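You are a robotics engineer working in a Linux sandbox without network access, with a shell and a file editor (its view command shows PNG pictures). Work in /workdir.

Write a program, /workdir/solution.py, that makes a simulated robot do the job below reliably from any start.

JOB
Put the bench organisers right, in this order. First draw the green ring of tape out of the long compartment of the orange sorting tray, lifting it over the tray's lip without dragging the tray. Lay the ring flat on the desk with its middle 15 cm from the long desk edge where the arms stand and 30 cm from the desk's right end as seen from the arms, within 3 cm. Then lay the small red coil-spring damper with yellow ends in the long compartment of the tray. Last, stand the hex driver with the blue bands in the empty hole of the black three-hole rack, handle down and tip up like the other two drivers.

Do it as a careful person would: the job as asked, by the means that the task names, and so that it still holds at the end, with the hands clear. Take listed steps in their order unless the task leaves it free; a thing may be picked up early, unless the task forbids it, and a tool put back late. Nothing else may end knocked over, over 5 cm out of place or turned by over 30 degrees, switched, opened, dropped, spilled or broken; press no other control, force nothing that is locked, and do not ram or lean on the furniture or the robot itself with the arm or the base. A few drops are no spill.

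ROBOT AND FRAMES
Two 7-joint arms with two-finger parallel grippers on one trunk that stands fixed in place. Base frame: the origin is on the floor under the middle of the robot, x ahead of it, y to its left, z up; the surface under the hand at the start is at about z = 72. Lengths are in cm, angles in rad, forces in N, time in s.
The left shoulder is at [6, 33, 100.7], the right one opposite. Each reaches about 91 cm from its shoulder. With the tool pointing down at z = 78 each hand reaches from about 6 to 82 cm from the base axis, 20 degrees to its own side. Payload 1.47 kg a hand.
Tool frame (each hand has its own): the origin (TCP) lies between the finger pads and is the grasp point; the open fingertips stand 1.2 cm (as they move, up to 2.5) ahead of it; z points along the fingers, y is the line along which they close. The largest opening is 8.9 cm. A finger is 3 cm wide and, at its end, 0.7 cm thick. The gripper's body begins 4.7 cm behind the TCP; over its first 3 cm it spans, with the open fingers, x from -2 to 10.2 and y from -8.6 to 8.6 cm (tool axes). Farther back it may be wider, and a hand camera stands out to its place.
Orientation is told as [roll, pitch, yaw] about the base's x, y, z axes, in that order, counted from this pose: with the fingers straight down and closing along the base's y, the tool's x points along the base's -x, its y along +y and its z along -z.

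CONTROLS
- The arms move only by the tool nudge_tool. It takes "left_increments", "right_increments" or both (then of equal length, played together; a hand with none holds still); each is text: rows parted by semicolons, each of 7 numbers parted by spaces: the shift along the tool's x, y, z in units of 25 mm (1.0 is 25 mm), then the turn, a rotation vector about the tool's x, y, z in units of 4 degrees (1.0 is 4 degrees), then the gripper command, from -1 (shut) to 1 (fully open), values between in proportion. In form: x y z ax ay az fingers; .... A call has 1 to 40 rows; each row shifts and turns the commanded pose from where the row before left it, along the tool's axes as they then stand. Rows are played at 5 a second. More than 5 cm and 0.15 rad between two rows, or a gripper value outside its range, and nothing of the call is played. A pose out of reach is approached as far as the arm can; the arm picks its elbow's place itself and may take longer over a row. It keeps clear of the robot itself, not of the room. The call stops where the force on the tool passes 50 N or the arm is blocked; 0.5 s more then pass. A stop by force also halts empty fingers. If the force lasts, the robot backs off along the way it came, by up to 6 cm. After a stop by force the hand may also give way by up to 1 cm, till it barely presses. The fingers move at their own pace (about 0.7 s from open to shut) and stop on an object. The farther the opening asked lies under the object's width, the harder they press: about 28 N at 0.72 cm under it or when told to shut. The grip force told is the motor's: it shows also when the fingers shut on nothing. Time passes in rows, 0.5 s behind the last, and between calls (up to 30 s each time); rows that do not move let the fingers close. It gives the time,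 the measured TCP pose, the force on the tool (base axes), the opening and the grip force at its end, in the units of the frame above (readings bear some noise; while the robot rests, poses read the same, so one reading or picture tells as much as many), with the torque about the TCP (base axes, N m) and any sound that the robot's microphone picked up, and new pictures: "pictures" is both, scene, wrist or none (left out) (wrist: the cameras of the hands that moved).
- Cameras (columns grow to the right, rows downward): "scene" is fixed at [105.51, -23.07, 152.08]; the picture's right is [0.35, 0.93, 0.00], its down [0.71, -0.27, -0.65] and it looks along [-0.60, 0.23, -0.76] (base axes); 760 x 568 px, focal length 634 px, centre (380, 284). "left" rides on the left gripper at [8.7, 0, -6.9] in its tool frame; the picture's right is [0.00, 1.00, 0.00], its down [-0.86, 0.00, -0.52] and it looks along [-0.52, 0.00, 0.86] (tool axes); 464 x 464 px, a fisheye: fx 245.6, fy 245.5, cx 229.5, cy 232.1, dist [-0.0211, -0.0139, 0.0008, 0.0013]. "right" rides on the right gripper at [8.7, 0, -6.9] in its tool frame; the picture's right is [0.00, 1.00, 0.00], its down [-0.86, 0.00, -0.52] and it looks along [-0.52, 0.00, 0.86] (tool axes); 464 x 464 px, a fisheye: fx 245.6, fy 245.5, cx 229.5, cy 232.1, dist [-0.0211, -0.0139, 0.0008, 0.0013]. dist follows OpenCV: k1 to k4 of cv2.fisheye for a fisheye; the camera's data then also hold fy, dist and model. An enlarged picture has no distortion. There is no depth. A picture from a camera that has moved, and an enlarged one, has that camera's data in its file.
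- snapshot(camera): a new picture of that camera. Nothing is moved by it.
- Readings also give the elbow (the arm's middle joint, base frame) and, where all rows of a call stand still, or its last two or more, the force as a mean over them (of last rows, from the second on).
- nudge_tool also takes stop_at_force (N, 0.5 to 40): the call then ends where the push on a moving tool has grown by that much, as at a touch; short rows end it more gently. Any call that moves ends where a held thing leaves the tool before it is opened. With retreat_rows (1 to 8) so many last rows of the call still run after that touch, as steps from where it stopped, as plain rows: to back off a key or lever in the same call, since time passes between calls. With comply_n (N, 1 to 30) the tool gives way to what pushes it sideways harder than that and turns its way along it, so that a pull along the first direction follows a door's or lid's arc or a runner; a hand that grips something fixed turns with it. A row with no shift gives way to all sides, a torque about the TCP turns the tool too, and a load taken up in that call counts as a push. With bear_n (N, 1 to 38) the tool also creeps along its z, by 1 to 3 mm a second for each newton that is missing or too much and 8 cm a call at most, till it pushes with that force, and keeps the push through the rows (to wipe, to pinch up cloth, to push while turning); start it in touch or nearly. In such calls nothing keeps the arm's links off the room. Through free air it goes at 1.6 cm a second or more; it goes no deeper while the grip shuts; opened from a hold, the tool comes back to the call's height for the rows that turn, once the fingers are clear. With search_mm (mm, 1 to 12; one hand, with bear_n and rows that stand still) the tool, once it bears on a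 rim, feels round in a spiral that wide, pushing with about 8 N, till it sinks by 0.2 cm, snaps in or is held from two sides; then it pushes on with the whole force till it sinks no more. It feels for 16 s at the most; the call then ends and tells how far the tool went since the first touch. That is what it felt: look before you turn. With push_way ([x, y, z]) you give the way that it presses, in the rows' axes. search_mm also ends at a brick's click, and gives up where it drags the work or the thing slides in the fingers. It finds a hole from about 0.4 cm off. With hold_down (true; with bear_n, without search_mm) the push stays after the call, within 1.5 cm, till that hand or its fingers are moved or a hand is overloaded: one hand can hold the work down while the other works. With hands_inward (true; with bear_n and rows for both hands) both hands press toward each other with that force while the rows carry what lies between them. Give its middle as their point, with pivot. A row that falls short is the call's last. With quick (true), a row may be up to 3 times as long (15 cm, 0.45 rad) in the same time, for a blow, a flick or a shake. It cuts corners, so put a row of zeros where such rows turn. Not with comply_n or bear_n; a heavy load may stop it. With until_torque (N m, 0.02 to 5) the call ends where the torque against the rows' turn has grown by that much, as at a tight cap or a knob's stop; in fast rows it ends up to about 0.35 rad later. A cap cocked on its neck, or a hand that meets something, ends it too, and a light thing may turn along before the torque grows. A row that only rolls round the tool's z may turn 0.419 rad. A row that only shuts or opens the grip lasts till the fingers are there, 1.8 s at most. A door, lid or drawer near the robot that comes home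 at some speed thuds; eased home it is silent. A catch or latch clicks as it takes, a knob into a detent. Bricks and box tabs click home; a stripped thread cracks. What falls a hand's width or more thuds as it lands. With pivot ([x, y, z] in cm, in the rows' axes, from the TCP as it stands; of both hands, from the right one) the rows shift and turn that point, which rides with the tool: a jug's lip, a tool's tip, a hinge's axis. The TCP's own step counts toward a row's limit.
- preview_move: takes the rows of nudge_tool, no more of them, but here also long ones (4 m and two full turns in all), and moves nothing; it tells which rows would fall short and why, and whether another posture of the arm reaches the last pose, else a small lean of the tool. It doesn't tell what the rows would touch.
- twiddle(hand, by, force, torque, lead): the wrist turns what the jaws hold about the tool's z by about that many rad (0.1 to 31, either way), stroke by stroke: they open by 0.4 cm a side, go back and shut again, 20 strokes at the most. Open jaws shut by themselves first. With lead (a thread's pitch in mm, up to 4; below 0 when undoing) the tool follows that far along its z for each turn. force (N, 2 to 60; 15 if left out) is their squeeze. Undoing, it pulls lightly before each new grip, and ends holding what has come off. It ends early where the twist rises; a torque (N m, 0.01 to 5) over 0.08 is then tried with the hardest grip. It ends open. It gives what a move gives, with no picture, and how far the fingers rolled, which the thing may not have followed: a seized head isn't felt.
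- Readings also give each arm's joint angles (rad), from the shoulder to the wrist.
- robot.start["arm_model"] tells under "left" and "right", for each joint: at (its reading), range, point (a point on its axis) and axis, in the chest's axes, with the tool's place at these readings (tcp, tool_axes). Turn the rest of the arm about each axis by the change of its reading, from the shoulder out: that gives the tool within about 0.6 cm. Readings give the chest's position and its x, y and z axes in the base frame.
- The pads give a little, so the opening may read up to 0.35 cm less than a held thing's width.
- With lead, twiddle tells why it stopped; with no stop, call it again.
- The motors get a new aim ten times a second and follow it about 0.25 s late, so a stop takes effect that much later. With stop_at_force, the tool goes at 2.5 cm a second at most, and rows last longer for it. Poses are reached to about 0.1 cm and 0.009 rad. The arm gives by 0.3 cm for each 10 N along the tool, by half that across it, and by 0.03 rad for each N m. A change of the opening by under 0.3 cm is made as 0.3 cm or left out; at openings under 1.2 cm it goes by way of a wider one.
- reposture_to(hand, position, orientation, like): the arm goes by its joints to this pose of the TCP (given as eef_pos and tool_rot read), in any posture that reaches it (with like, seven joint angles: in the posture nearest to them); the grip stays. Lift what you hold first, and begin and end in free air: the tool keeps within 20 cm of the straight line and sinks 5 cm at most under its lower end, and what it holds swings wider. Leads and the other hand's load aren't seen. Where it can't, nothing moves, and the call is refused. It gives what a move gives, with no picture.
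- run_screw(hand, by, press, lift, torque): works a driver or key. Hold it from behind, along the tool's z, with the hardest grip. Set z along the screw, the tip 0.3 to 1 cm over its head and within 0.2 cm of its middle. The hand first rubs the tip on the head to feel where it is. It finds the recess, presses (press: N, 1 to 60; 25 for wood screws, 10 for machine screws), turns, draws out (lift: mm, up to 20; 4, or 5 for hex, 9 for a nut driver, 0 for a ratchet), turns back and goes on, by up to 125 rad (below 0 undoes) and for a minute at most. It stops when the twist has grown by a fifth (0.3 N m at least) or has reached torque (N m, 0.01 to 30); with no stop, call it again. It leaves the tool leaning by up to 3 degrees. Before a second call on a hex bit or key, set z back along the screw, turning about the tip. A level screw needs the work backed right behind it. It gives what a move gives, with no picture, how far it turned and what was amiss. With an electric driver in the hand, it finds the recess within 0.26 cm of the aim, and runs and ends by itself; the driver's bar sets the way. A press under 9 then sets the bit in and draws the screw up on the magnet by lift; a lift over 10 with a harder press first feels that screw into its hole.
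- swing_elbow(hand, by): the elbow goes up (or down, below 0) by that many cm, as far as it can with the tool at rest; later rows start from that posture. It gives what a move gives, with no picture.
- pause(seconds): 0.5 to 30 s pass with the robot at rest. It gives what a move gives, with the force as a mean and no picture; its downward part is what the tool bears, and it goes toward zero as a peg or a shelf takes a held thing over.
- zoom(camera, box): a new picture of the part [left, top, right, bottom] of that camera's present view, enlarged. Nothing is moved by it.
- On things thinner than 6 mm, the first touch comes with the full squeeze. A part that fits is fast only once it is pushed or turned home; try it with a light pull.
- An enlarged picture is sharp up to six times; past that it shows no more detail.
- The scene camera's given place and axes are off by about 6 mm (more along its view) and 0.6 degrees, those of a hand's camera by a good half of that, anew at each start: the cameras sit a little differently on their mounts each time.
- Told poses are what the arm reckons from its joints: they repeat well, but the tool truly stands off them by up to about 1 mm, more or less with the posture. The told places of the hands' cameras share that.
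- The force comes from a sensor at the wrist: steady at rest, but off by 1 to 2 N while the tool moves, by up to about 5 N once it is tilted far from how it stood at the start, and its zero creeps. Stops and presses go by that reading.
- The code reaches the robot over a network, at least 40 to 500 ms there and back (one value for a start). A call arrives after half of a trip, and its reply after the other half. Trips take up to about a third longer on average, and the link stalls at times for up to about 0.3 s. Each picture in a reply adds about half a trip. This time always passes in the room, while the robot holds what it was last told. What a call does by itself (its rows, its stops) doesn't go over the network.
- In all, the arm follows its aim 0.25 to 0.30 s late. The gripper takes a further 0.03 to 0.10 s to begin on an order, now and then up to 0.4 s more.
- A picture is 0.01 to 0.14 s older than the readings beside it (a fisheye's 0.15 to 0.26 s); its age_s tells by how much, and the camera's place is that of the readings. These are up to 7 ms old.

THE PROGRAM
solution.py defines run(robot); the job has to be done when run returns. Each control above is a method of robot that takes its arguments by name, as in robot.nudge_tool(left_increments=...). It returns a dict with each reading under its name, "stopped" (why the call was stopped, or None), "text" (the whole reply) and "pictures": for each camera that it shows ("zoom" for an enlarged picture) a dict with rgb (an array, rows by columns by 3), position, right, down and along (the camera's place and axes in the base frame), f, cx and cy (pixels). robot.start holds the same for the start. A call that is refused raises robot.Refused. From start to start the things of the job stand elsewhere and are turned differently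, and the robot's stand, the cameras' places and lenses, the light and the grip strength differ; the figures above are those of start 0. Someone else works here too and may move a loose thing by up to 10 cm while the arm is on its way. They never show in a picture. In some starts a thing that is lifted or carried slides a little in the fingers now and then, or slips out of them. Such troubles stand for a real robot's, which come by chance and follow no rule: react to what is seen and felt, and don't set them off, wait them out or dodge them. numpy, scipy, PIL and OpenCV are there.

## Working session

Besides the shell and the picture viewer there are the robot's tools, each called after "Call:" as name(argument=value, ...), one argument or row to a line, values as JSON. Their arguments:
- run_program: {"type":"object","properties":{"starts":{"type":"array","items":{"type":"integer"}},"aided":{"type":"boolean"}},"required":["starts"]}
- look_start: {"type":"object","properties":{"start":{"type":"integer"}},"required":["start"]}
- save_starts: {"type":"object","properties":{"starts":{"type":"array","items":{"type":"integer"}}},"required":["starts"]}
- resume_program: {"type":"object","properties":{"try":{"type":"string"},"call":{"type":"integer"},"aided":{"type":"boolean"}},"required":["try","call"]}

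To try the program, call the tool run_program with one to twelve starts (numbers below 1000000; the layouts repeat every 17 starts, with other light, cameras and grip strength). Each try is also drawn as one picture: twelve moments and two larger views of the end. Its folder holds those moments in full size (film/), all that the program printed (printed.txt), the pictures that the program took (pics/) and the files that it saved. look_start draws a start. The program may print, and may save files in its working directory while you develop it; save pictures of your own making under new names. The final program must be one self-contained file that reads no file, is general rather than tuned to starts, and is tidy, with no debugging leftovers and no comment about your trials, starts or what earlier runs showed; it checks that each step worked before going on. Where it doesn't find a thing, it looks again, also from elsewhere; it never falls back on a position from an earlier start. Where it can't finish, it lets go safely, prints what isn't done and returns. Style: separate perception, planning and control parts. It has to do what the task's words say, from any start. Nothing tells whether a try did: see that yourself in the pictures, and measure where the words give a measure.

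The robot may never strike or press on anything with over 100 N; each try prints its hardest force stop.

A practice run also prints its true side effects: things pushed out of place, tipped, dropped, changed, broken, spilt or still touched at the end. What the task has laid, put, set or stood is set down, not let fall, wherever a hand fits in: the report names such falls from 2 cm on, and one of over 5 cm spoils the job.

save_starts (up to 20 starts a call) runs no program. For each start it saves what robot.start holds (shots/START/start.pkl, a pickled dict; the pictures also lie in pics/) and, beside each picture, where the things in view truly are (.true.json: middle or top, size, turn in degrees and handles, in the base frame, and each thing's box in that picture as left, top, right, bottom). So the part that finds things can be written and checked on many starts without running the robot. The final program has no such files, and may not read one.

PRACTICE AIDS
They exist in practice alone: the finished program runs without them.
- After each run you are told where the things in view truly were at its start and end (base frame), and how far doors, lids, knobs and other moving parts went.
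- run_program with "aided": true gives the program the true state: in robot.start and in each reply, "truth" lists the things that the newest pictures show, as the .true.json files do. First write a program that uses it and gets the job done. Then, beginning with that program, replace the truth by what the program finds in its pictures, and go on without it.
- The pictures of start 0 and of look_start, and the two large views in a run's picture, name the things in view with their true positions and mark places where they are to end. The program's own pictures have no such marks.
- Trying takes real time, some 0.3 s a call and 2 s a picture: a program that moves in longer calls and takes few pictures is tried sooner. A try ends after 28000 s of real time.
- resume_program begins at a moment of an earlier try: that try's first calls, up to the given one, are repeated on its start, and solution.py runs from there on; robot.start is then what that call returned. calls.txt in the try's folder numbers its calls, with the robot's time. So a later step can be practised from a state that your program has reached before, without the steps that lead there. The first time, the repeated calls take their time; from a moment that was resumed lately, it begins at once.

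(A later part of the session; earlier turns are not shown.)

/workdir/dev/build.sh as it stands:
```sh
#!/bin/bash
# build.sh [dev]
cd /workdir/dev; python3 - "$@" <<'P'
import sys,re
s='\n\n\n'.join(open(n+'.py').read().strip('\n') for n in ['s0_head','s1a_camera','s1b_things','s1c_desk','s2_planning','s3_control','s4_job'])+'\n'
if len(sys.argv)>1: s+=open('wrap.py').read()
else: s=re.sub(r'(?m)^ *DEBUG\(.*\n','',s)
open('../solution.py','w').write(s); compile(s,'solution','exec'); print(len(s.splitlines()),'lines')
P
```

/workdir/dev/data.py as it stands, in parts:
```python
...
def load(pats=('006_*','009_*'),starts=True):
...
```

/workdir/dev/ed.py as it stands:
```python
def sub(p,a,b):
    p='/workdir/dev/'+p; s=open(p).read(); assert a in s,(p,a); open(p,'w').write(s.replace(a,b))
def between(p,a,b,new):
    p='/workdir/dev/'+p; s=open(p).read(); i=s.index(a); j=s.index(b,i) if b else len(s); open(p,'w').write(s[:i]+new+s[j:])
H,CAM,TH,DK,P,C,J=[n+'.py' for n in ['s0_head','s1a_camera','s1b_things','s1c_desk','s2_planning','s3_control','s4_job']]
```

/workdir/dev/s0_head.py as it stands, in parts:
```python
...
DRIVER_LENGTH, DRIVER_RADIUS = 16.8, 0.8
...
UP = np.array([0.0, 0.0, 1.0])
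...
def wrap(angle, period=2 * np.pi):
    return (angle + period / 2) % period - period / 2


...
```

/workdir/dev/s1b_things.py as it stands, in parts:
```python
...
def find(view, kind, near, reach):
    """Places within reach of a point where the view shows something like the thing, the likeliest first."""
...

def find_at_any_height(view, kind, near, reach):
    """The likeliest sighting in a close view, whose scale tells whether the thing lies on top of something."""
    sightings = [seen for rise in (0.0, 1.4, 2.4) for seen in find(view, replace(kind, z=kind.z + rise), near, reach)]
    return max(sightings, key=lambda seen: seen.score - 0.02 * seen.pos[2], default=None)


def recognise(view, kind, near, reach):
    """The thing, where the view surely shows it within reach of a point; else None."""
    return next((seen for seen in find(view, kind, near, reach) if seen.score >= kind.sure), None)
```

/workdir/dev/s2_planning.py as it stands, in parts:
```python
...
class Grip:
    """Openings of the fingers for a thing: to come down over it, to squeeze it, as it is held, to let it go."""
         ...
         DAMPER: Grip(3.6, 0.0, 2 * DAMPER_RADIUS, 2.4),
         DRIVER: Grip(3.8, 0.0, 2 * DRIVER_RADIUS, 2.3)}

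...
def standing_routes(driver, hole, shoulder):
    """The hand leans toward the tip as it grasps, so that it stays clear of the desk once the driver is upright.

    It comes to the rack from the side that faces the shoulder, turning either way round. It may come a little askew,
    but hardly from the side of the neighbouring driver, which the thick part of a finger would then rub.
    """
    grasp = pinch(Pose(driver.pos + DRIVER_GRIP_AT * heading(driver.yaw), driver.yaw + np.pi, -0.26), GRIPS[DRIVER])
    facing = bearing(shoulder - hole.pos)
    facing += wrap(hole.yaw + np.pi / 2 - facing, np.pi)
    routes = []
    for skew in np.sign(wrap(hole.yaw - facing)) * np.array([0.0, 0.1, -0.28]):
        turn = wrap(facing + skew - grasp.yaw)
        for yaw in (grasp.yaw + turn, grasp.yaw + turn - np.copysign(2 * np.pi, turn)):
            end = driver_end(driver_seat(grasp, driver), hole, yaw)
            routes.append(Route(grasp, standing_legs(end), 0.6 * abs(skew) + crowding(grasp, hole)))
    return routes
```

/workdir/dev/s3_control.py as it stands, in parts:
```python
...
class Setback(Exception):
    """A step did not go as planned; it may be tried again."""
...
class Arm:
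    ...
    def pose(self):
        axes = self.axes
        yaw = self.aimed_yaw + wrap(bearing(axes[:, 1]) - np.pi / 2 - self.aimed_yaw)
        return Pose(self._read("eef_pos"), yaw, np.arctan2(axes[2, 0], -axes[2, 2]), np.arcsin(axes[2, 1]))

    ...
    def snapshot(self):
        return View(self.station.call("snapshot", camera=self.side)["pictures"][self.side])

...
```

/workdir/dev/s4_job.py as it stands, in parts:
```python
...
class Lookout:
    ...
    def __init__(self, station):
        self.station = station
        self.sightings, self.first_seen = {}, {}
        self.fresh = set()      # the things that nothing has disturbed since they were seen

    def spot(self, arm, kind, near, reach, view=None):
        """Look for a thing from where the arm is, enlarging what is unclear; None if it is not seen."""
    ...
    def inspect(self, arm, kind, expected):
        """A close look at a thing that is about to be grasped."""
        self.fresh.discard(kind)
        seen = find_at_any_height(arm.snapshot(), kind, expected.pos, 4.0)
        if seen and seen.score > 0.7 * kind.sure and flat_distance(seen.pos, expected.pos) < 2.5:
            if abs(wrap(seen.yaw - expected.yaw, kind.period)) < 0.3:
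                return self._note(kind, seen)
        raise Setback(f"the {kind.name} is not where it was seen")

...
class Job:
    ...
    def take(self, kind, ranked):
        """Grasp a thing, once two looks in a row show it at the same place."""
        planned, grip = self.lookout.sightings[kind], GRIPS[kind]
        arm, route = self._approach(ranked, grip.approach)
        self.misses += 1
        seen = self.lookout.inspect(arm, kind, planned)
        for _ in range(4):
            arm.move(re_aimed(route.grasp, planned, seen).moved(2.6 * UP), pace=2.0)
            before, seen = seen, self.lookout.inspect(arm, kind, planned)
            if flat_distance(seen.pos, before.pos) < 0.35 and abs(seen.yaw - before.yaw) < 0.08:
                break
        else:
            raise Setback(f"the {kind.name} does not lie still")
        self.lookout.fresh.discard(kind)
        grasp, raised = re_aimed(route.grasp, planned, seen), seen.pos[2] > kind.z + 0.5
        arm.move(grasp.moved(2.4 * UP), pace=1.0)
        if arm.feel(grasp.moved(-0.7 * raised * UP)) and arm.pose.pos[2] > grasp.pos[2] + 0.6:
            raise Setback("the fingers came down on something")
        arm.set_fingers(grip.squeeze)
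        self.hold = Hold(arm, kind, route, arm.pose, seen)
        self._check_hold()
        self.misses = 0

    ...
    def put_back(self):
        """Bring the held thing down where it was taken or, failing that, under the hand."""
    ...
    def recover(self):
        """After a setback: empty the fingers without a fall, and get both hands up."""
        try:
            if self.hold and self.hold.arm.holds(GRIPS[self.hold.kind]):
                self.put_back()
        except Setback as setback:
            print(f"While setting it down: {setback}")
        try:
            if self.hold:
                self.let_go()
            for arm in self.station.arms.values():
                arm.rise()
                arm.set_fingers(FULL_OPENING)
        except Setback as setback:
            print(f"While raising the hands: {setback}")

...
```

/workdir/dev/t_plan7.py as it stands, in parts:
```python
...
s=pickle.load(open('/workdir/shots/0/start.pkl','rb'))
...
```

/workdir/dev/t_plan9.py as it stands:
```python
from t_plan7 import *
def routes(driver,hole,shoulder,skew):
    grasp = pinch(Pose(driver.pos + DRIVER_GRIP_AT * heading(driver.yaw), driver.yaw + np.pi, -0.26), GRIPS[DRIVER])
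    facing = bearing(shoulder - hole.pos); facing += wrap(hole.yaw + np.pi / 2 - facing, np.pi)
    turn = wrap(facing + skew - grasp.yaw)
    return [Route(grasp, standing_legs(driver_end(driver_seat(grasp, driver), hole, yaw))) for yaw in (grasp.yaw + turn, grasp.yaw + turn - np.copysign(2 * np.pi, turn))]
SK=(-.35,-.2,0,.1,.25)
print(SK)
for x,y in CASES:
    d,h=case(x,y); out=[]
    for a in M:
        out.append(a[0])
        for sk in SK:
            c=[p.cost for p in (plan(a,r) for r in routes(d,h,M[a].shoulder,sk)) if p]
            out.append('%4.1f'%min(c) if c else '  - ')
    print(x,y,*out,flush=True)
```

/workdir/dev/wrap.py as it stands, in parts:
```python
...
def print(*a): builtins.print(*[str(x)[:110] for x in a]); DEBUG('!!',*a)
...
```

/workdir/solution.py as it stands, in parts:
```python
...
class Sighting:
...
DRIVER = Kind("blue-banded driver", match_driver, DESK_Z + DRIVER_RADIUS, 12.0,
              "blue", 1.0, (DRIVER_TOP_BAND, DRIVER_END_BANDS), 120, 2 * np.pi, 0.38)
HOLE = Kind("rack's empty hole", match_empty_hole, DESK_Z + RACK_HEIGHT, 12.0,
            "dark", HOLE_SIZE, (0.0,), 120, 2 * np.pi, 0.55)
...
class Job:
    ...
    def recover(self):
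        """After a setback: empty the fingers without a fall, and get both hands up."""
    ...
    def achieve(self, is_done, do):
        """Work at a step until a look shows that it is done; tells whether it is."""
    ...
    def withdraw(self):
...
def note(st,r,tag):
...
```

View /workdir/view/a.jpg

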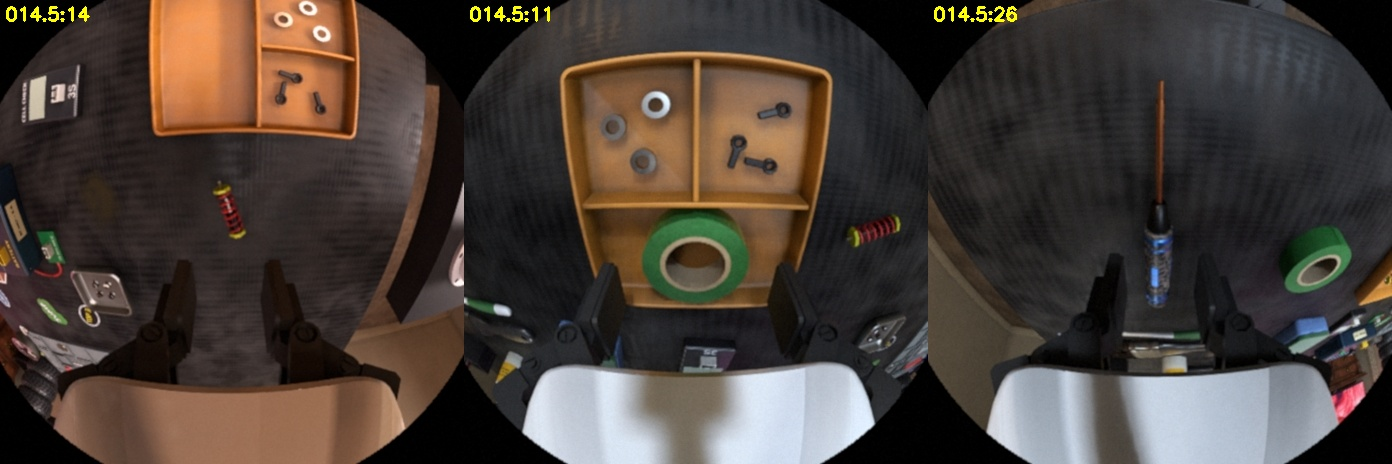

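```bash
cd /workdir/dev; python3 - <<'E'
from ed import *
between(TH,'def find_at_any_height','def recognise','''def find_close(view, kind, near, reach, rises):
    """The likeliest sighting in a close view, whose scale tells roughly by which of the rises the thing lies higher."""
    sightings = [(seen.score / (1.1 if rise else 1.0), seen) for rise in rises
                 for seen in find(view, replace(kind, z=kind.z + rise), near, reach)]
    return max(sightings, key=lambda entry: entry[0], default=(0.0, None))[1]


''')
sub(J,'''        self.fresh = set()      # the things that nothing has disturbed since they were seen
''','''        self.fresh = set()      # the things that nothing has disturbed since they were seen
        self.strayed = set()    # the things that got out of the fingers, and may lie on top of something
''')
sub(J,'''        seen = find_at_any_height(arm.snapshot(), kind, expected.pos, 4.0)
''','''        seen = find_close(arm.snapshot(), kind, expected.pos, 4.0, (0.0, 1.4, 2.4) if kind in self.strayed else (0.0,))
''')
sub(J,'''            raise Setback("the fingers came down on something")
''','''            if kind not in self.lookout.strayed:
                raise Setback("the fingers came down on something")
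            seen = replace(seen, pos=seen.pos + (arm.pose.pos[2] - grasp.pos[2]) * UP)
''')
sub(J,'''                self.put_back()
        except''','''                self.put_back()
            elif self.hold:
                self.lookout.strayed.add(self.hold.kind)
        except''')
sub(P,'''turning either way round. It may come a little askew,
    but hardly from the side of the neighbouring driver, which the thick part of a finger would then rub.
''','''turning either way round. It comes a little askew,
    from the side away from the neighbouring driver, which the thick part of a finger would otherwise rub.
''')
sub(P,'np.sign(wrap(hole.yaw - facing)) * np.array([0.0, 0.1, -0.28])','np.sign(wrap(facing - hole.yaw)) * np.array([0.05, 0.28])')
sub(P,'Grip(3.8, 0.0, 2 * DRIVER_RADIUS, 2.3)','Grip(3.8, 0.0, 2 * DRIVER_RADIUS, 2.2)')
E
sed -i 's/^SK=.*/SK=(-.28,-.05)/; s/for x,y in CASES:/for x,y,dx in [(x,y,0) for x,y in CASES]+[(30.4,-22,4),(30.4,-27,5),(30.4,-32,5)]:/; s/d,h=case(x,y); out/d,h=case(x,y); d=replace(d,pos=d.pos+[dx,0,0]); out/' t_plan9.py; python3 t_plan9.py; python3 - <<'E'
import pickle,glob,json,numpy as np
for f in sorted(glob.glob('/workdir/shots/*/'),key=lambda s:int(s.split('/')[-2])):
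    T={}
    for j in glob.glob(f+'**/*.true.json',recursive=True):
        d=json.load(open(j)); d=d if isinstance(d,list) else d.get('things',d)
        for t in d: T[t['name']]=t
    g=lambda n:T[n].get('centre',T[n].get('top'))[:2] if n in T else None
    print(f.split('/')[-2],g('blue banded hex driver'),g('spare damper'),end=' | ')
E
```

```text
(-0.28, -0.05)
30.4 -17 l  0.6  0.5 r  0.8  1.4
30.4 -22 l  1.3  1.3 r  1.7  2.4
30.4 -27 l  3.0   -  r   -   4.2
30.4 -32 l   -    -  r   -    - 
35.4 -17 l  0.6  0.5 r  0.8  1.1
35.4 -22 l  0.6   -  r  1.1  1.4
35.4 -27 l   -    -  r  1.5  0.9
30.4 -22 l  0.5  0.6 r  1.2  2.0
30.4 -27 l  0.8   -  r  1.8  1.6
30.4 -32 l   -    -  r  2.1  0.8
0 [35.4, -27.0] [49.5, 36.5] | 1 [35.4, -22.0] [25.4, 7.7] | 2 [35.4, -22.0] [37.1, 52.1] | 3 [35.4, -17.0] [32.5, 28.2] | 4 [30.4, -22.0] [41.0, 36.1] | 5 [35.4, -17.0] [42.1, 28.4] | 6 [30.4, -22.0] [40.3, 25.9] | 7 [30.4, -17.0] [35.3, 28.8] | 8 [30.4, -22.0] [27.5, 29.6] | 9 [30.4, -22.0] [30.1, 23.1] | 10 [30.4, -32.0] [23.6, 32.3] | 11 [35.4, -17.0] [32.9, 43.8] | 12 [30.4, -17.0] [23.7, 41.2] | 13 [30.4, -27.0] [23.5, 21.6] | 14 [41.3, -1.7] [74.4, 43.2] | 15 [30.4, -17.0] [38.7, 29.7] | 16 [30.4, -22.0] [37.6, 52.3] | 
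```

```bash
cd /workdir; grep -n "moved\|!!" runs/012_start21/log.txt | cut -c1-170 | head -30; grep -n "" runs/012_start21/calls.txt | awk 'NR<3' | cut -c1-200; grep -n "t=3[3-5]\| 3[3-5][0-9]\.[0-9]" runs/012_start21/calls.txt | cut -c1-120 | head -20
```

```text
26:   *moved insulating tape [ 32.9 -10.2  73.3] -95.0 -> [ 32.9 -10.5  72.9] -95.0 0 lay_tape/lay/move 33.4
27:   !! Setback: stopped in row 1 (right hand): the held thing left the tool
89:   !! Setback: stopped in row 4 (right hand): the held thing left the tool
135:   *moved blue banded hex driver [ 38.2 -23.4  78. ] -123.0 -> [ 38.4 -22.6  73.8] -138.0 83 stand_driver/insert_driver/carry/swing 197.5
137:   *moved blue banded hex driver [ 38.4 -22.6  73.8] -138.0 -> [ 38.5 -22.7  72.8] -138.0 90 stand_driver/insert_driver/carry/move 198.2
138:   !! Setback: stopped in row 1 (right hand): the held thing left the tool
165:   *moved blue banded hex driver [ 41.8 -27.   73.3] -138.0 -> [ 41.8 -27.   72.8] -138.0 90 stand_driver/make_handier/lay/let_go/set_fingers 239.5
183:   *moved blue banded hex driver [ 41.4 -27.2  76. ] -138.0 -> [ 45.3 -25.7  72.8] -178.0 90 stand_driver/insert_driver/carry/move 268.8
184:   !! Setback: stopped in row 10 (right hand): the held thing left the tool
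229:   *moved blue banded hex driver [ 44.4 -21.   76.1] -179.0 -> [ 58.8 -27.   74.2] -81.0 91 stand_driver/insert_driver/carry/move 342.9
230:   *moved cleaning toothbrush [ 48.5 -20.   72.8] -87.0 -> [ 47.2 -20.2  72.8] -97.0 3 stand_driver/insert_driver/carry/move 342.9
231:   !! Setback: stopped in row 21 (right hand): the held thing left the tool
245:   *moved red banded hex driver [ 63.  -32.   80.8] -90.0 -> [ 63.  -32.3  80.8] -89.0 2 stand_driver/take/move 365.9
247:   !! Setback: the blue-banded driver is not where it was seen
250:   *moved red banded hex driver [ 63.  -32.3  80.8] -89.0 -> [ 63.  -32.   80.8] -89.0 0 recover/rise/shift 369.7
262:   !! Setback: the blue-banded driver is not where it was seen
276:   !! Setback: the blue-banded driver is not where it was seen
285:   !! Not done: stand the driver in the rack
1:1 1.5 s reposture_to
2:2 1.7 s snapshot
196:196 330.6 s nudge_tool
197:197 334.2 s nudge_tool
198:198 335.6 s nudge_tool
199:199 335.9 s snapshot
200:200 336.3 s zoom
201:201 338.0 s nudge_tool
202:202 342.9 s nudge_tool
203:203 344.2 s nudge_tool
204:204 345.2 s nudge_tool
205:205 347.4 s nudge_tool
206:206 349.0 s nudge_tool
207:207 351.1 s reposture_to
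208:208 352.9 s reposture_to
209:209 354.9 s reposture_to
210:210 355.2 s snapshot
211:211 359.9 s reposture_to
```

```bash
cd /workdir/dev; ./build.sh dev; cat >> ../solution.py <<'E'


def run(robot):
    try:
        if 'arm_model' not in robot.start or 'left' not in robot.start.get('pictures',{}):
            s0=pickle.load(open('/workdir/shots/4/start.pkl','rb'))
            builtins.print(list(robot.start))
        st=dict(robot.start); st.setdefault('pictures',{})
        for h in ('left','right'): st['pictures'][h]=robot.snapshot(camera=h)['pictures'][h]
        robot.start.update(st)
        job=Job(robot); note(job.station,robot.start,'start')
        job.lookout.strayed.add(DRIVER)
        job.lookout.first_seen[DRIVER]=Sighting(np.array([30.4,-22,72.8]),np.pi,1)
        job.lookout.sightings[DRIVER]=Sighting(np.array([44.4,-21,72.8]),np.pi/2,1)
        job.lookout.sightings[HOLE]=Sighting(np.array([63,-28.8,77.]),-np.pi/2,1)
        job.recover()
        print(job.achieve(job.driver_is_stood,job.stand_driver)); job.withdraw()
    finally: pickle.dump(SH,open('shots.pkl','wb'))
E
```

```text
1522 lines
```

Call:
resume_program(
  try="012_start21",
  call=205,
  aided=true,
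)

```text
start 21: the program ran to its end; ended at 732 s after 224 calls; force stops 0; side effects: none; picture: runs/015_start21/film.png
truly, at the start (base frame, cm): insulating tape middle [38.7, 10.0, 73.3], turned -90.0 degrees; desk front top [32.0, 38.0, 72.0], turned -90.0 degrees; spare damper middle [41.0, 36.1, 72.7], turned -95.0 degrees; sorting tray top [38.7, 10.0, 72.4], turned -90.0 degrees; blue banded hex driver middle [30.4, -22.0, 72.8], turned -90.0 degrees; left rack hole top [63.0, -28.8, 72.4], turned -90.0 degrees; bottle cap middle [62.5, -19.0, 82.7], turned -90.0 degrees; shock oil bottle middle [62.5, -19.0, 77.6], turned -90.0 degrees; red banded hex driver middle [63.0, -32.0, 80.8], turned -90.0 degrees; silver banded hex driver middle [63.0, -35.2, 80.8], turned -90.0 degrees; driver rack middle [63.0, -32.0, 74.5], turned -90.0 degrees; dusting brush middle [53.0, -20.0, 72.8], turned -82.0 degrees; kitchen scale tare button middle [68.4, -15.5, 73.9], slid to -0.0 (shut 0.0, open 0.2); cleaning toothbrush middle [48.5, -20.0, 72.8], turned -87.0 degrees; cell checker middle [53.0, 11.0, 73.2], turned -98.0 degrees; sorting tray middle [35.0, 10.0, 73.1], turned -90.0 degrees
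truly, at the end (base frame, cm): insulating tape middle [32.9, -10.5, 72.9], turned -95.0 degrees; desk front top [32.0, 38.0, 72.0], turned -90.0 degrees; spare damper middle [38.5, 9.9, 73.1], turned -90.0 degrees; sorting tray top [38.7, 10.0, 72.4], turned -90.0 degrees; blue banded hex driver middle [63.0, -30.1, 80.8], turned -103.0 degrees; left rack hole top [63.1, -30.0, 72.4], turned -87.0 degrees; wheel nut middle [51.6, 34.3, 72.7], turned -90.0 degrees; wheel nut middle [51.6, 32.6, 72.7], turned -70.0 degrees; wheel nut middle [53.4, 34.3, 72.7], turned -50.0 degrees; parts dish middle [52.5, 33.4, 72.8], turned -90.0 degrees; wheel nut middle [53.4, 32.6, 72.7], turned -30.0 degrees
truly, parts that move: kitchen scale tare button slides from 0 (shut) to 2 (open) mm: -0 at the start, -0 to -0 on the way, -0 at the end; charger start button slides from 0 (shut) to 2 (open) mm: -0 at the start, -0 to -0 on the way, -0 at the end; charger mode dial turns from -35 (shut) to 35 (open) degrees: 35 at the start, 35 to 35 on the way, 35 at the end
['stopped', 'text', 't', 'left_eef_pos', 'left_tool_rot', 'left_ft_force', 'left_wrist_torque', 'left_width', 'left_finger_force', 'left_joint angles', 'left_elbow', 'right_eef_pos', 'right_tool_rot', 'right_ft_force', 'right_wrist_torque', 'right_width', 'right_finger_force', 'right_joint angles', 'right_elbow', "right joints allow a turn about the tool's z of", 'chest position', 'chest axes', 'truth', 'pictures', 'arm_model']
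Setback: the blue-banded driver does not lie still
Setback: the right arm has no posture for the way ahead
Setback: the driver does not go into the hole
True
```

```bash
cd /workdir; grep -v "^rep" runs/015_start21/log.txt | cut -c1-175 | grep -v "recover/set_f\|travel" | head -150
```

```text
   spot 2 rack's empty hole 0.596 [ 62.92 -29.39] -92.3 err [-0.08 -0.59]
   spot 3 rack's empty hole 0.755 [ 62.49 -28.75] -88.0 err [-0.51  0.05]
   spot 5 rack's empty hole 0.697 [ 63.31 -28.89] -90.8 err [ 0.31 -0.09]
   hole [ 62.97 -28.88  77.  ] -89.891 err [-0.03 -0.08]
   spot 7 blue-banded driver 0.448 [ 59.6  -27.86] 9.2 err [ 0.8  -0.86]
   rank [(np.float64(6.72), 'r', np.float64(6.234929033850215)), (np.float64(6.88), 'r', np.float64(6.096929033850215))] 1.994
   rank [(np.float64(2.03), 'r', np.float64(1.1246476899504798)), (2.32, 'r', 1.3)] 1.078
nud r [ 56.  -28.5  83.9] [-0.5  0.7  0.9  1.7  2.4 -0.8  0.6] 3.76 396.3 stand_driver/take/move 
   insp 8 blue-banded driver 0.912 [ 59.15 -27.4   74.2 ] 9.4 err [ 0.35 -0.4 ]
nud r [ 55.6 -27.9  79. ] [-0.5  0.7  0.8  1.8  2.3 -0.7  0.7] 3.76 398.4 stand_driver/take/move 
   insp 9 blue-banded driver 0.623 [ 57.76 -27.62  75.2 ] 8.4 err [-1.04 -0.62]
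nud r [ 54.3 -28.2  79.9] [-0.5  0.7  0.9  1.9  2.3 -0.7  0.7] 3.76 400.1 stand_driver/take/move 
   insp 10 blue-banded driver 0.902 [ 59.27 -27.44  74.2 ] 9.4 err [ 0.47 -0.44]
nud r [ 55.8 -28.   79. ] [-0.5  0.7  0.8  1.8  2.3 -0.7  0.6] 3.76 401.8 stand_driver/take/move 
   insp 11 blue-banded driver 0.705 [ 60.83 -27.22  72.8 ] 9.4 err [ 2.03 -0.22]
nud r [ 57.3 -27.8  77.6] [-0.4  0.8  0.8  1.7  2.3 -0.7  0.7] 3.76 403.9 stand_driver/take/move 
   insp 12 blue-banded driver 0.815 [ 59.25 -27.44  74.2 ] 9.4 err [ 0.45 -0.44]
   !! Setback: the blue-banded driver does not lie still
nud r [ 57.4 -27.8  84. ] [-0.5  0.7  0.9  1.7  2.3 -0.9  0.6] 3.76 407.2 recover/rise/shift 
nud r [ 57.3 -27.8  97. ] [-0.5  0.7  1.1  1.4  2.5 -1.2  0.4] 3.76 409.4 recover/rise/shift 
   rank [(np.float64(7.21), 'r', np.float64(6.385176034080335)), (np.float64(7.35), 'r', np.float64(6.2471760340803355))] 2.112
   rank [(np.float64(1.05), 'r', np.float64(0.7816421277608384))] 0.603
nud r [ 55.7 -28.   83.9] [-0.5  0.7  0.9  1.7  2.4 -0.8  0.6] 3.8 417.1 stand_driver/take/move 
   insp 13 blue-banded driver 0.828 [ 60.39 -27.28  72.8 ] 9.5 err [ 1.59 -0.28]
nud r [ 57.  -27.8  77.6] [-0.4  0.8  0.8  1.7  2.3 -0.7  0.6] 3.8 419.4 stand_driver/take/move 
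   insp 14 blue-banded driver 0.745 [ 60.77 -27.12  72.8 ] 9.3 err [ 1.97 -0.12]
nud r [ 57.2 -27.7  77.5] [-0.4  0.8  0.8  1.7  2.3 -0.7  0.6] 3.8 421.2 stand_driver/take/move 
   insp 15 blue-banded driver 0.913 [ 59.28 -27.43  74.2 ] 9.4 err [ 0.48 -0.43]
nud r [ 55.8 -28.1  78.8] [-0.5  0.7  0.8  1.8  2.3 -0.7  0.6] 3.8 423.2 stand_driver/take/move 
   insp 16 blue-banded driver 0.857 [ 59.28 -27.46  74.2 ] 9.2 err [ 0.48 -0.46]
nud r [ 55.7 -27.9  78.9] [-0.4  0.7  0.8  1.8  2.3 -0.7  0.6] 3.8 425.0 stand_driver/take/move 
nud r [ 55.9 -28.2  76.3] [-0.4  0.8  0.8  1.8  2.2 -0.7  0.7] 3.8 429.2 stand_driver/take/feel stopped in row 17 (right hand): the force on the tool changed by as much as was
   *moved blue banded hex driver [ 58.8 -27.   74.2] -81.0 -> [ 58.7 -26.7  74.1] -80.0 91 stand_driver/take/feel 429.2
nud r [ 55.9 -28.1  76.2] [-0.4  0.8  0.8  1.8  2.2 -0.7  0.7] 1.64 430.6 stand_driver/take/set_fingers 
   *held blue banded hex driver [-2.43  0.06  2.91] -81.0 91 1.64 430.6
   *moved left rack hole [ 63.  -28.8  72.4] -90.0 -> [ 63.2 -30.   72.4] -88.0 None stand_driver/take/set_fingers 430.6
   *moved dusting brush [ 53.  -19.9  72.8] -80.0 -> [ 53.1 -20.6  73.2] -80.0 5 stand_driver/take/set_fingers 430.6
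   *moved red banded hex driver [ 63.  -32.   80.8] -90.0 -> [ 63.3 -33.   80.8] -88.0 0 stand_driver/take/set_fingers 430.6
   *moved driver rack [ 63.  -32.   74.5] -90.0 -> [ 63.4 -33.2  74.5] -88.0 0 stand_driver/take/set_fingers 430.6
   *moved silver banded hex driver [ 63.  -35.2  80.8] -90.0 -> [ 63.4 -36.2  80.8] -88.0 0 stand_driver/take/set_fingers 430.6
nud r [ 55.9 -28.1  78.2] [-0.4  0.7  0.8  1.8  2.3 -0.7  0.7] 1.64 431.7 stand_driver/relay_driver/lift/move 
   *moved dusting brush [ 53.1 -20.6  73.2] -80.0 -> [ 53.1 -20.5  72.8] -80.0 0 stand_driver/relay_driver/lift/move 431.7
nud r [ 41.1 -23.   78.2] [-0.8  1.1  1.4  2.1  2.1 -1.1 -1.1] 1.64 438.6 stand_driver/relay_driver/carry_to/carry/move 
nud r [ 38.  -21.9  78.2] [-0.6  1.   1.2  2.   2.3 -1.2 -2. ] 1.64 443.3 stand_driver/relay_driver/carry_to/carry/move 
nud r [ 38.1 -21.8  78.2] [-0.6  1.   1.2  2.   2.3 -1.2 -2. ] 1.64 444.3 stand_driver/relay_driver/lay/move 
nud r [ 38.1 -21.9  75. ] [-0.5  1.   1.2  2.   2.2 -1.1 -2. ] 1.64 448.7 stand_driver/relay_driver/lay/feel stopped in row 18 (right hand): the force on the tool changed by a
nud r [ 38.1 -21.9  75. ] [-0.5  1.   1.2  2.   2.2 -1.1 -2. ] 2.23 449.9 stand_driver/relay_driver/lay/let_go/set_fingers 
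nud r [ 38.2 -21.8  84. ] [-0.6  0.9  1.3  2.   2.4 -1.3 -2.1] 2.23 451.9 stand_driver/relay_driver/lay/move 
   spot 17 blue-banded driver 0.763 [ 34.72 -21.53] 180.0 err [-0.38  0.37]
nud r [ 38.2 -21.8  97. ] [-0.7  0.8  1.6  1.8  2.5 -1.5 -2.1] 2.23 454.7 stand_driver/rank/rise/shift 
   rank [(np.float64(0.59), 'l', np.float64(0.03)), (np.float64(0.64), 'l', np.float64(0.168)), (np.float64(1.36), 'r', np.float64(0.168)), (np.float64(1.39), 'r', np.float64(
nud r [ 36.3 -21.1  92.7] [ 1.1 -0.2 -0.6  2.3  2.8 -0.8  0.8] 3.83 476.8 stand_driver/take/move 
   insp 18 blue-banded driver 0.903 [ 35.03 -22.47  72.8 ] 179.1 err [-0.07 -0.57]
nud r [ 35.6 -22.5  77.6] [ 0.8  0.1 -0.3  2.5  2.8 -0.3  0.8] 3.83 481.7 stand_driver/take/move 
   insp 19 blue-banded driver 0.906 [ 35.14 -22.32  72.8 ] 179.6 err [ 0.04 -0.42]
nud r [ 35.8 -22.3  77.4] [ 0.8  0.2 -0.3  2.5  2.8 -0.3  0.8] 3.83 483.5 stand_driver/take/move 
nud r [ 35.7 -22.4  74.9] [ 0.8  0.2 -0.3  2.5  2.8 -0.2  0.8] 3.83 486.9 stand_driver/take/feel 
nud r [ 35.7 -22.4  74.9] [ 0.8  0.2 -0.3  2.5  2.8 -0.2  0.8] 1.64 488.2 stand_driver/take/set_fingers 
   *held blue banded hex driver [1.12 0.06 1.86] 90.0 90 1.64 488.2
nud r [ 35.7 -22.4  78.3] [ 0.8  0.1 -0.3  2.5  2.8 -0.3  0.8] 1.64 490.7 stand_driver/insert_driver/lift/move 
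   !! Setback: the right arm has no posture for the way ahead
nud r [ 35.7 -22.4  78.3] [ 0.8  0.1 -0.3  2.5  2.8 -0.3  0.8] 1.64 491.7 recover/put_back/shift 
nud r [ 35.7 -22.4  74.9] [ 0.8  0.2 -0.2  2.5  2.6 -0.2  1.1] 1.64 497.6 recover/put_back/feel stopped in row 19 (right hand): the force on the tool changed by as much as was
nud r [ 35.7 -22.4  74.9] [ 0.8  0.2 -0.2  2.5  2.6 -0.2  1.1] 2.23 498.7 recover/let_go/set_fingers 
nud r [ 35.8 -22.4  84. ] [ 0.6 -0.  -0.1  2.5  2.9 -0.5  0.7] 2.23 501.6 recover/rise/shift 
nud r [ 37.  -21.9  97. ] [ 0.6 -0.2 -0.1  2.2  3.  -0.9  0.6] 2.23 503.7 recover/rise/shift 
   spot 22 blue-banded driver 0.569 [ 35.1  -22.86] 180.7 err [-0.1  -0.56]
   rank [(np.float64(0.6), 'l', np.float64(0.03)), (np.float64(0.65), 'l', np.float64(0.168)), (np.float64(1.34), 'r', np.float64(0.168)), (np.float64(2.01), 'r', np.float64(0
nud l [ 35.7 -23.   84. ] [ 0.3  1.1  1.3  1.5 -1.3  1.4 -1.3] 3.83 529.4 stand_driver/take/move 
   insp 23 blue-banded driver 0.904 [ 35.55 -21.98  72.8 ] 179.3 err [0.35 0.32]
nud l [ 36.2 -22.   77.6] [ 0.3  1.2  1.2  1.6 -1.4  1.3 -1.3] 3.83 531.8 stand_driver/take/move 
   insp 24 blue-banded driver 0.885 [ 35.83 -22.    72.8 ] 179.5 err [0.63 0.3 ]
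nud l [ 36.4 -22.   77.3] [ 0.3  1.2  1.2  1.6 -1.4  1.3 -1.3] 3.83 533.5 stand_driver/take/move 
nud l [ 36.4 -22.   75. ] [ 0.3  1.2  1.2  1.6 -1.4  1.3 -1.3] 3.83 536.7 stand_driver/take/feel 
nud l [ 36.5 -22.   75. ] [ 0.3  1.2  1.2  1.6 -1.4  1.3 -1.3] 1.64 538.1 stand_driver/take/set_fingers 
   *held blue banded hex driver [ 1.79 -0.    1.81] 89.0 90 1.64 538.1
nud l [ 36.5 -22.   78.2] [ 0.3  1.2  1.2  1.6 -1.4  1.3 -1.3] 1.64 540.4 stand_driver/insert_driver/lift/move 
nud l [ 52.6 -27.5  85.2] [ 0.3  1.1  1.   1.6 -2.3  0.9  1.9] 1.64 548.6 stand_driver/insert_driver/carry/move 
nud l [ 55.2 -28.5  86.3] [ 0.8  1.1  0.6  1.2 -2.1  1.3  2.1] 1.64 551.5 stand_driver/insert_driver/carry/move 
   rack check 0.499 [-0.66 -0.73  0.  ]
   seat [ 1.17  1.97 -0.26] [ 1.17  1.99 -0.26] 0.988
nud l [ 60.7 -28.8  86.4] [ 0.8  1.3  0.5  0.9 -2.1  1.2  2. ] 1.64 555.3 stand_driver/insert_driver/carry/move 
   seat [ 1.17  1.97 -0.26] [ 1.17  2.   -0.26] 0.989
nud l [ 60.8 -28.8  85.8] [ 0.8  1.3  0.5  0.9 -2.1  1.2  2. ] 1.64 558.1 stand_driver/insert_driver/move 
nud l [ 60.8 -28.8  84.2] [ 0.8  1.3  0.5  0.9 -2.1  1.1  2. ] 1.64 560.6 stand_driver/insert_driver/feel stopped in row 8 (left hand): the force on the tool changed by as muc
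   poke 0.0 0.0 [ 0.01 -0.07  4.07]
nud l [ 60.8 -28.7  85.7] [ 0.8  1.3  0.5  0.9 -2.1  1.2  2. ] 1.64 561.8 stand_driver/insert_driver/move 
   seat [ 1.17  1.97 -0.26] [ 1.17  1.99 -0.26] 0.985
nud l [ 60.5 -28.8  85.8] [ 0.8  1.3  0.5  0.9 -2.1  1.2  2. ] 1.64 564.5 stand_driver/insert_driver/move 
nud l [ 60.4 -28.8  84.2] [ 0.8  1.3  0.5  0.9 -2.1  1.2  2. ] 1.64 566.9 stand_driver/insert_driver/feel stopped in row 8 (left hand): the force on the tool changed by as muc
   poke 0.3 0.0 [-0.1  -0.05  4.06]
nud l [ 60.5 -28.6  85.8] [ 0.8  1.2  0.5  0.9 -2.   1.1  2. ] 1.64 568.0 stand_driver/insert_driver/move 
   seat [ 1.17  1.97 -0.26] [ 1.17  2.02 -0.25] 0.987
nud l [ 61.  -28.8  85.9] [ 0.8  1.3  0.5  0.9 -2.1  1.1  2. ] 1.64 570.8 stand_driver/insert_driver/move 
nud l [ 61.  -28.9  84.3] [ 0.8  1.3  0.5  0.9 -2.1  1.1  2. ] 1.64 573.2 stand_driver/insert_driver/feel stopped in row 8 (left hand): the force on the tool changed by as muc
   poke -0.3 0.0 [-0.   -0.1   4.08]
nud l [ 61.  -28.8  85.8] [ 0.8  1.3  0.5  0.9 -2.   1.1  2. ] 1.64 574.5 stand_driver/insert_driver/move 
   seat [ 1.17  1.97 -0.26] [ 1.17  2.   -0.26] 0.987
nud l [ 60.7 -29.   85.8] [ 0.8  1.3  0.5  0.9 -2.   1.1  2. ] 1.64 577.2 stand_driver/insert_driver/move 
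nud l [ 60.8 -29.1  84.2] [ 0.8  1.3  0.5  0.8 -2.   1.1  2. ] 1.64 579.5 stand_driver/insert_driver/feel stopped in row 8 (left hand): the force on the tool changed by as muc
   poke 0.0 0.3 [ 0.08 -0.01  4.05]
nud l [ 60.7 -29.   85.8] [ 0.8  1.3  0.5  0.9 -2.   1.1  2. ] 1.64 580.7 stand_driver/insert_driver/move 
   seat [ 1.17  1.97 -0.26] [ 1.17  1.99 -0.26] 0.988
nud l [ 60.8 -28.4  85.8] [ 0.8  1.2  0.5  0.9 -2.   1.1  2. ] 1.64 583.6 stand_driver/insert_driver/move 
nud l [ 60.7 -28.6  84.2] [ 0.8  1.3  0.5  0.9 -2.   1.1  2. ] 1.64 585.9 stand_driver/insert_driver/feel stopped in row 8 (left hand): the force on the tool changed by as muc
   poke 0.0 -0.3 [-0.06 -0.08  4.06]
nud l [ 60.7 -28.4  85.7] [ 0.8  1.2  0.5  0.9 -2.   1.1  2. ] 1.64 587.1 stand_driver/insert_driver/move 
   seat [ 1.17  1.97 -0.26] [ 1.17  2.01 -0.25] 0.988
nud l [ 60.3 -28.7  85.8] [ 0.8  1.2  0.5  0.9 -2.   1.1  2. ] 1.64 589.8 stand_driver/insert_driver/move 
   *held blue banded hex driver [1.48 0.06 1.83] -92.0 0 1.64 589.8
nud l [ 60.2 -28.8  84.4] [ 0.8  1.3  0.5  0.9 -2.   1.1  2. ] 1.64 592.2 stand_driver/insert_driver/feel stopped in row 8 (left hand): the force on the tool changed by as muc
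   poke 0.6 0.0 [ 0.1  -0.06  4.2 ]
nud l [ 60.  -28.7  85.7] [ 0.8  1.2  0.5  0.9 -2.   1.1  2. ] 1.64 593.4 stand_driver/insert_driver/move 
   seat [ 1.17  1.97 -0.26] [ 1.04  2.03 -0.26] 0.985
nud l [ 61.4 -28.7  86. ] [ 0.8  1.3  0.5  0.9 -2.   1.1  2. ] 1.64 596.5 stand_driver/insert_driver/move 
nud l [ 61.4 -28.8  84.4] [ 0.8  1.3  0.5  0.8 -2.   1.1  2. ] 1.64 599.0 stand_driver/insert_driver/feel stopped in row 8 (left hand): the force on the tool changed by as muc
   poke -0.6 0.0 [ 0.03 -0.    4.09]
nud l [ 61.3 -28.7  85.8] [ 0.8  1.3  0.5  0.9 -2.   1.1  2. ] 1.64 600.2 stand_driver/insert_driver/move 
   !! Setback: the driver does not go into the hole
nud l [ 61.2 -28.8  86.7] [ 0.8  1.2  0.5  0.9 -2.   1.1  2. ] 1.64 601.2 recover/put_back/shift 
nud l [ 55.8 -28.5  86.7] [ 0.9  1.1  0.5  1.1 -2.   1.2  2.1] 1.64 602.5 recover/put_back/shift 
nud l [ 54.4 -28.   86.1] [ 0.7  0.9  0.5  1.4 -2.   0.9  2.1] 1.64 604.2 recover/put_back/carry/move 
nud l [ 36.5 -22.   78.3] [ 0.4  1.1  1.1  1.6 -1.3  1.2 -1.3] 1.64 613.5 recover/put_back/carry/move 
nud l [ 36.6 -22.1  75. ] [ 0.4  1.1  1.1  1.6 -1.3  1.2 -1.3] 1.64 618.1 recover/put_back/feel stopped in row 19 (left hand): the force on the tool changed by as much as was 
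nud l [ 36.5 -22.   75. ] [ 0.4  1.1  1.1  1.6 -1.3  1.2 -1.3] 2.23 619.2 recover/let_go/set_fingers 
nud l [ 36.5 -22.   84. ] [ 0.3  1.   1.2  1.6 -1.2  1.3 -1.4] 2.23 621.1 recover/rise/shift 
nud l [ 36.  -21.3  97.1] [ 0.3  0.8  1.3  1.4 -1.1  1.5 -1.5] 2.23 623.3 recover/rise/shift 
   spot 45 rack's empty hole 0.75 [ 63.16 -30.45] -89.6 err [-0.04 -0.45]
   spot 46 rack's empty hole 0.682 [ 62.63 -30.13] -88.9 err [-0.57 -0.13]
   spot 48 rack's empty hole 0.676 [ 63.56 -29.94] -89.4 err [0.36 0.06]
   hole [ 63.15 -30.05  77.  ] -88.787 err [-0.05 -0.05]
   spot 50 blue-banded driver 0.553 [ 35.45 -22.7 ] 180.4 err [-0.05 -0.6 ]
   rank [(np.float64(0.6), 'l', np.float64(0.168)), (np.float64(1.39), 'r', np.float64(0.168)), (np.float64(1.84), 'r', np.float64(0.03)), (np.float64(2.1), 'r', np.float64(0.
nud l [ 36.  -22.8  84. ] [ 0.3  1.1  1.3  1.5 -1.3  1.4 -1.4] 3.76 680.5 stand_driver/take/move 
   insp 51 blue-banded driver 0.927 [ 35.94 -21.78  72.8 ] 179.5 err [0.44 0.32]
nud l [ 36.6 -21.8  77.6] [ 0.3  1.2  1.2  1.6 -1.4  1.3 -1.3] 3.76 682.8 stand_driver/take/move 
   insp 52 blue-banded driver 0.874 [ 36.13 -21.8   72.8 ] 179.5 err [0.63 0.3 ]
nud l [ 36.8 -21.8  77.4] [ 0.3  1.2  1.2  1.6 -1.4  1.3 -1.3] 3.76 684.6 stand_driver/take/move 
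nud l [ 36.8 -21.7  75. ] [ 0.3  1.2  1.2  1.6 -1.5  1.3 -1.3] 3.76 688.0 stand_driver/take/feel 
nud l [ 36.8 -21.7  75. ] [ 0.3  1.2  1.2  1.6 -1.5  1.3 -1.3] 1.64 689.4 stand_driver/take/set_fingers 
nud l [ 36.8 -21.7  78.1] [ 0.3  1.2  1.2  1.6 -1.4  1.3 -1.3] 1.64 691.7 stand_driver/insert_driver/lift/move 
   *held blue banded hex driver [1.7  0.02 1.84] 89.0 90 1.64 691.7
nud l [ 53.  -27.1  85.2] [ 0.2  1.2  1.1  1.6 -2.5  0.8  1.7] 1.64 697.6 stand_driver/insert_driver/carry/move 
nud l [ 55.6 -28.1  86.3] [ 0.6  1.1  0.7  1.4 -2.3  1.1  2.1] 1.64 700.3 stand_driver/insert_driver/carry/move 
   rack check 0.526 [-0.75  0.64  0.  ]
   seat [ 1.17  1.98 -0.26] [ 1.17  1.98 -0.26] 0.992
nud l [ 61.1 -29.5  86.4] [ 0.6  1.2  0.7  1.1 -2.3  1.   2. ] 1.64 704.2 stand_driver/insert_driver/carry/move 
   seat [ 1.17  1.98 -0.26] [ 1.16  1.99 -0.25] 0.992
nud l [ 61.  -29.5  85.8] [ 0.6  1.2  0.7  1.1 -2.3  1.   2. ] 1.64 707.0 stand_driver/insert_driver/move 
nud l [ 61.  -29.5  79.7] [ 0.7  1.3  0.6  1.  -2.4  1.   2.1] 1.64 712.6 stand_driver/insert_driver/feel stopped in row 23 (left hand): the force on the tool changed by as mu
```

View /workdir/runs/015_start21/film.png

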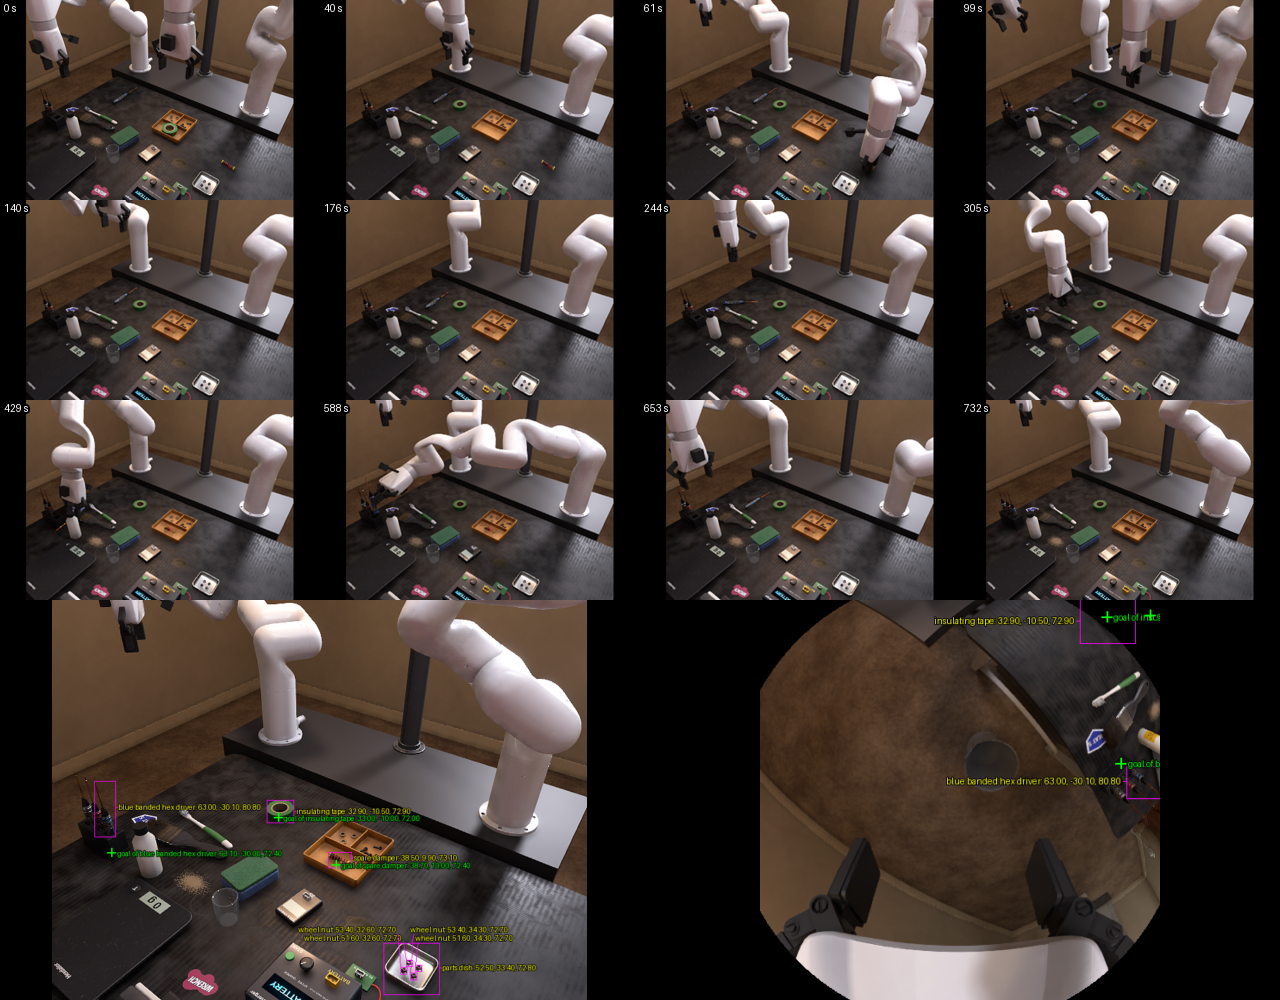

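```bash
cd /workdir; awk '$0~/ 45[4-9]\.| 46[0-9]\.| 47[0-6]\.| 50[4-9]\.| 5[12][0-9]\./' runs/015_start21/log.txt | cut -c1-130; grep -h "park/travel/swing" runs/014_*/log.txt | grep -E "55\. " | cut -c1-66 | sort | uniq | awk 'NR%3==0' | head -30
```

```text
nud r [ 38.2 -21.8  97. ] [-0.7  0.8  1.6  1.8  2.5 -1.5 -2.1] 2.23 454.7 stand_driver/rank/rise/shift 
rep r [ 56.8 -33.5  99.4] [-1.   0.4  1.4  1.9  2.2 -0.9 -1.2] 2.23 459.2 stand_driver/take/park/travel/swing 
rep r [ 65.4 -46.7 112.2] [-1.2  0.   1.2  1.9  1.9 -0.2 -0.4] 2.23 461.2 stand_driver/take/park/travel/swing 
rep r [ 63.2 -52.6 117. ] [-1.6 -0.3  1.1  2.   1.5  0.4  0.6] 2.23 463.1 stand_driver/take/park/travel/swing 
rep r [ 51.5 -56.9 110. ] [-1.9 -0.8  1.   2.1  1.1  1.1  1.5] 2.23 465.1 stand_driver/take/park/travel/swing 
rep r [ 32.  -55.  103.8] [-2.2 -1.2  0.9  2.2  0.8  1.8  2.4] 2.23 467.1 stand_driver/take/park/travel/swing 
rep r [ 49.3 -44.8 127.5] [-1.3 -0.9  0.5  2.2  1.3  1.1  2. ] 2.23 470.0 stand_driver/take/swing 
rep r [ 50.5 -44.7 137.5] [-0.6 -0.7  0.2  2.2  1.8  0.4  1.6] 2.23 471.8 stand_driver/take/swing 
rep r [ 54.5 -38.5 116.4] [ 0.2 -0.4 -0.2  2.2  2.3 -0.2  1.2] 2.23 473.7 stand_driver/take/swing 
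rep r [ 36.7 -21.   97. ] [ 1.1 -0.2 -0.6  2.2  2.8 -0.9  0.7] 2.23 475.7 stand_driver/take/swing 
nud r [ 36.3 -21.1  92.7] [ 1.1 -0.2 -0.6  2.3  2.8 -0.8  0.8] 3.83 476.8 stand_driver/take/move 
nud r [ 37.  -21.9  97. ] [ 0.6 -0.2 -0.1  2.2  3.  -0.9  0.6] 8.87 505.3 recover/set_fingers 
rep r [ 55.6 -19.6 111.7] [ 0.7 -0.3 -0.2  2.2  2.1 -0.3 -0.2] 8.87 507.4 stand_driver/locate/views/travel/swing 
rep r [ 53.   -6.1 124.5] [ 0.9 -0.4 -0.3  2.2  1.3  0.3 -0.9] 8.87 509.2 stand_driver/locate/views/travel/swing 
rep r [ 40.5  -3.7 118.5] [ 1.  -0.5 -0.4  2.2  0.5  0.9 -1.7] 8.87 511.1 stand_driver/locate/views/travel/swing 
rep r [ 37.  -21.6 109. ] [ 1.2 -0.6 -0.6  2.1 -0.3  1.5 -2.4] 8.87 513.0 stand_driver/locate/views/travel/swing 
rep r [ 32.1 -54.9 103.7] [ 0.5 -0.9 -0.9  2.2 -0.6  1.6 -2.4] 8.87 519.2 stand_driver/take/park/travel/swing 
rep l [ 47.6  36.  115.3] [ 0.5 -0.3 -0.1  2.  -0.8  1.6 -2.1] 8.87 522.3 stand_driver/take/swing 
rep l [ 49.7   1.8 102. ] [ 0.4  0.3  0.7  1.7 -1.   1.6 -1.8] 8.87 524.9 stand_driver/take/swing 
rep l [ 35.1 -21.7  97. ] [ 0.3  0.9  1.4  1.4 -1.2  1.6 -1.4] 8.87 527.5 stand_driver/take/swing 
nud l [ 35.7 -23.   84. ] [ 0.3  1.1  1.3  1.5 -1.3  1.4 -1.3] 3.83 529.4 stand_driver/take/move 
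rep l [ 32.   55.  103.7] [ 0.5 -0.9 -0.9  2.2 -0.6  1.6 -2.4] 2.3
rep l [ 32.   55.  103.7] [-2.1  1.4  2.3  2.2 -1.   2.  -2. ] 2.3
rep r [ 32.  -55.  103.7] [ 1.   1.1 -2.2  2.2  0.8  1.8  2.4] 8.8
```

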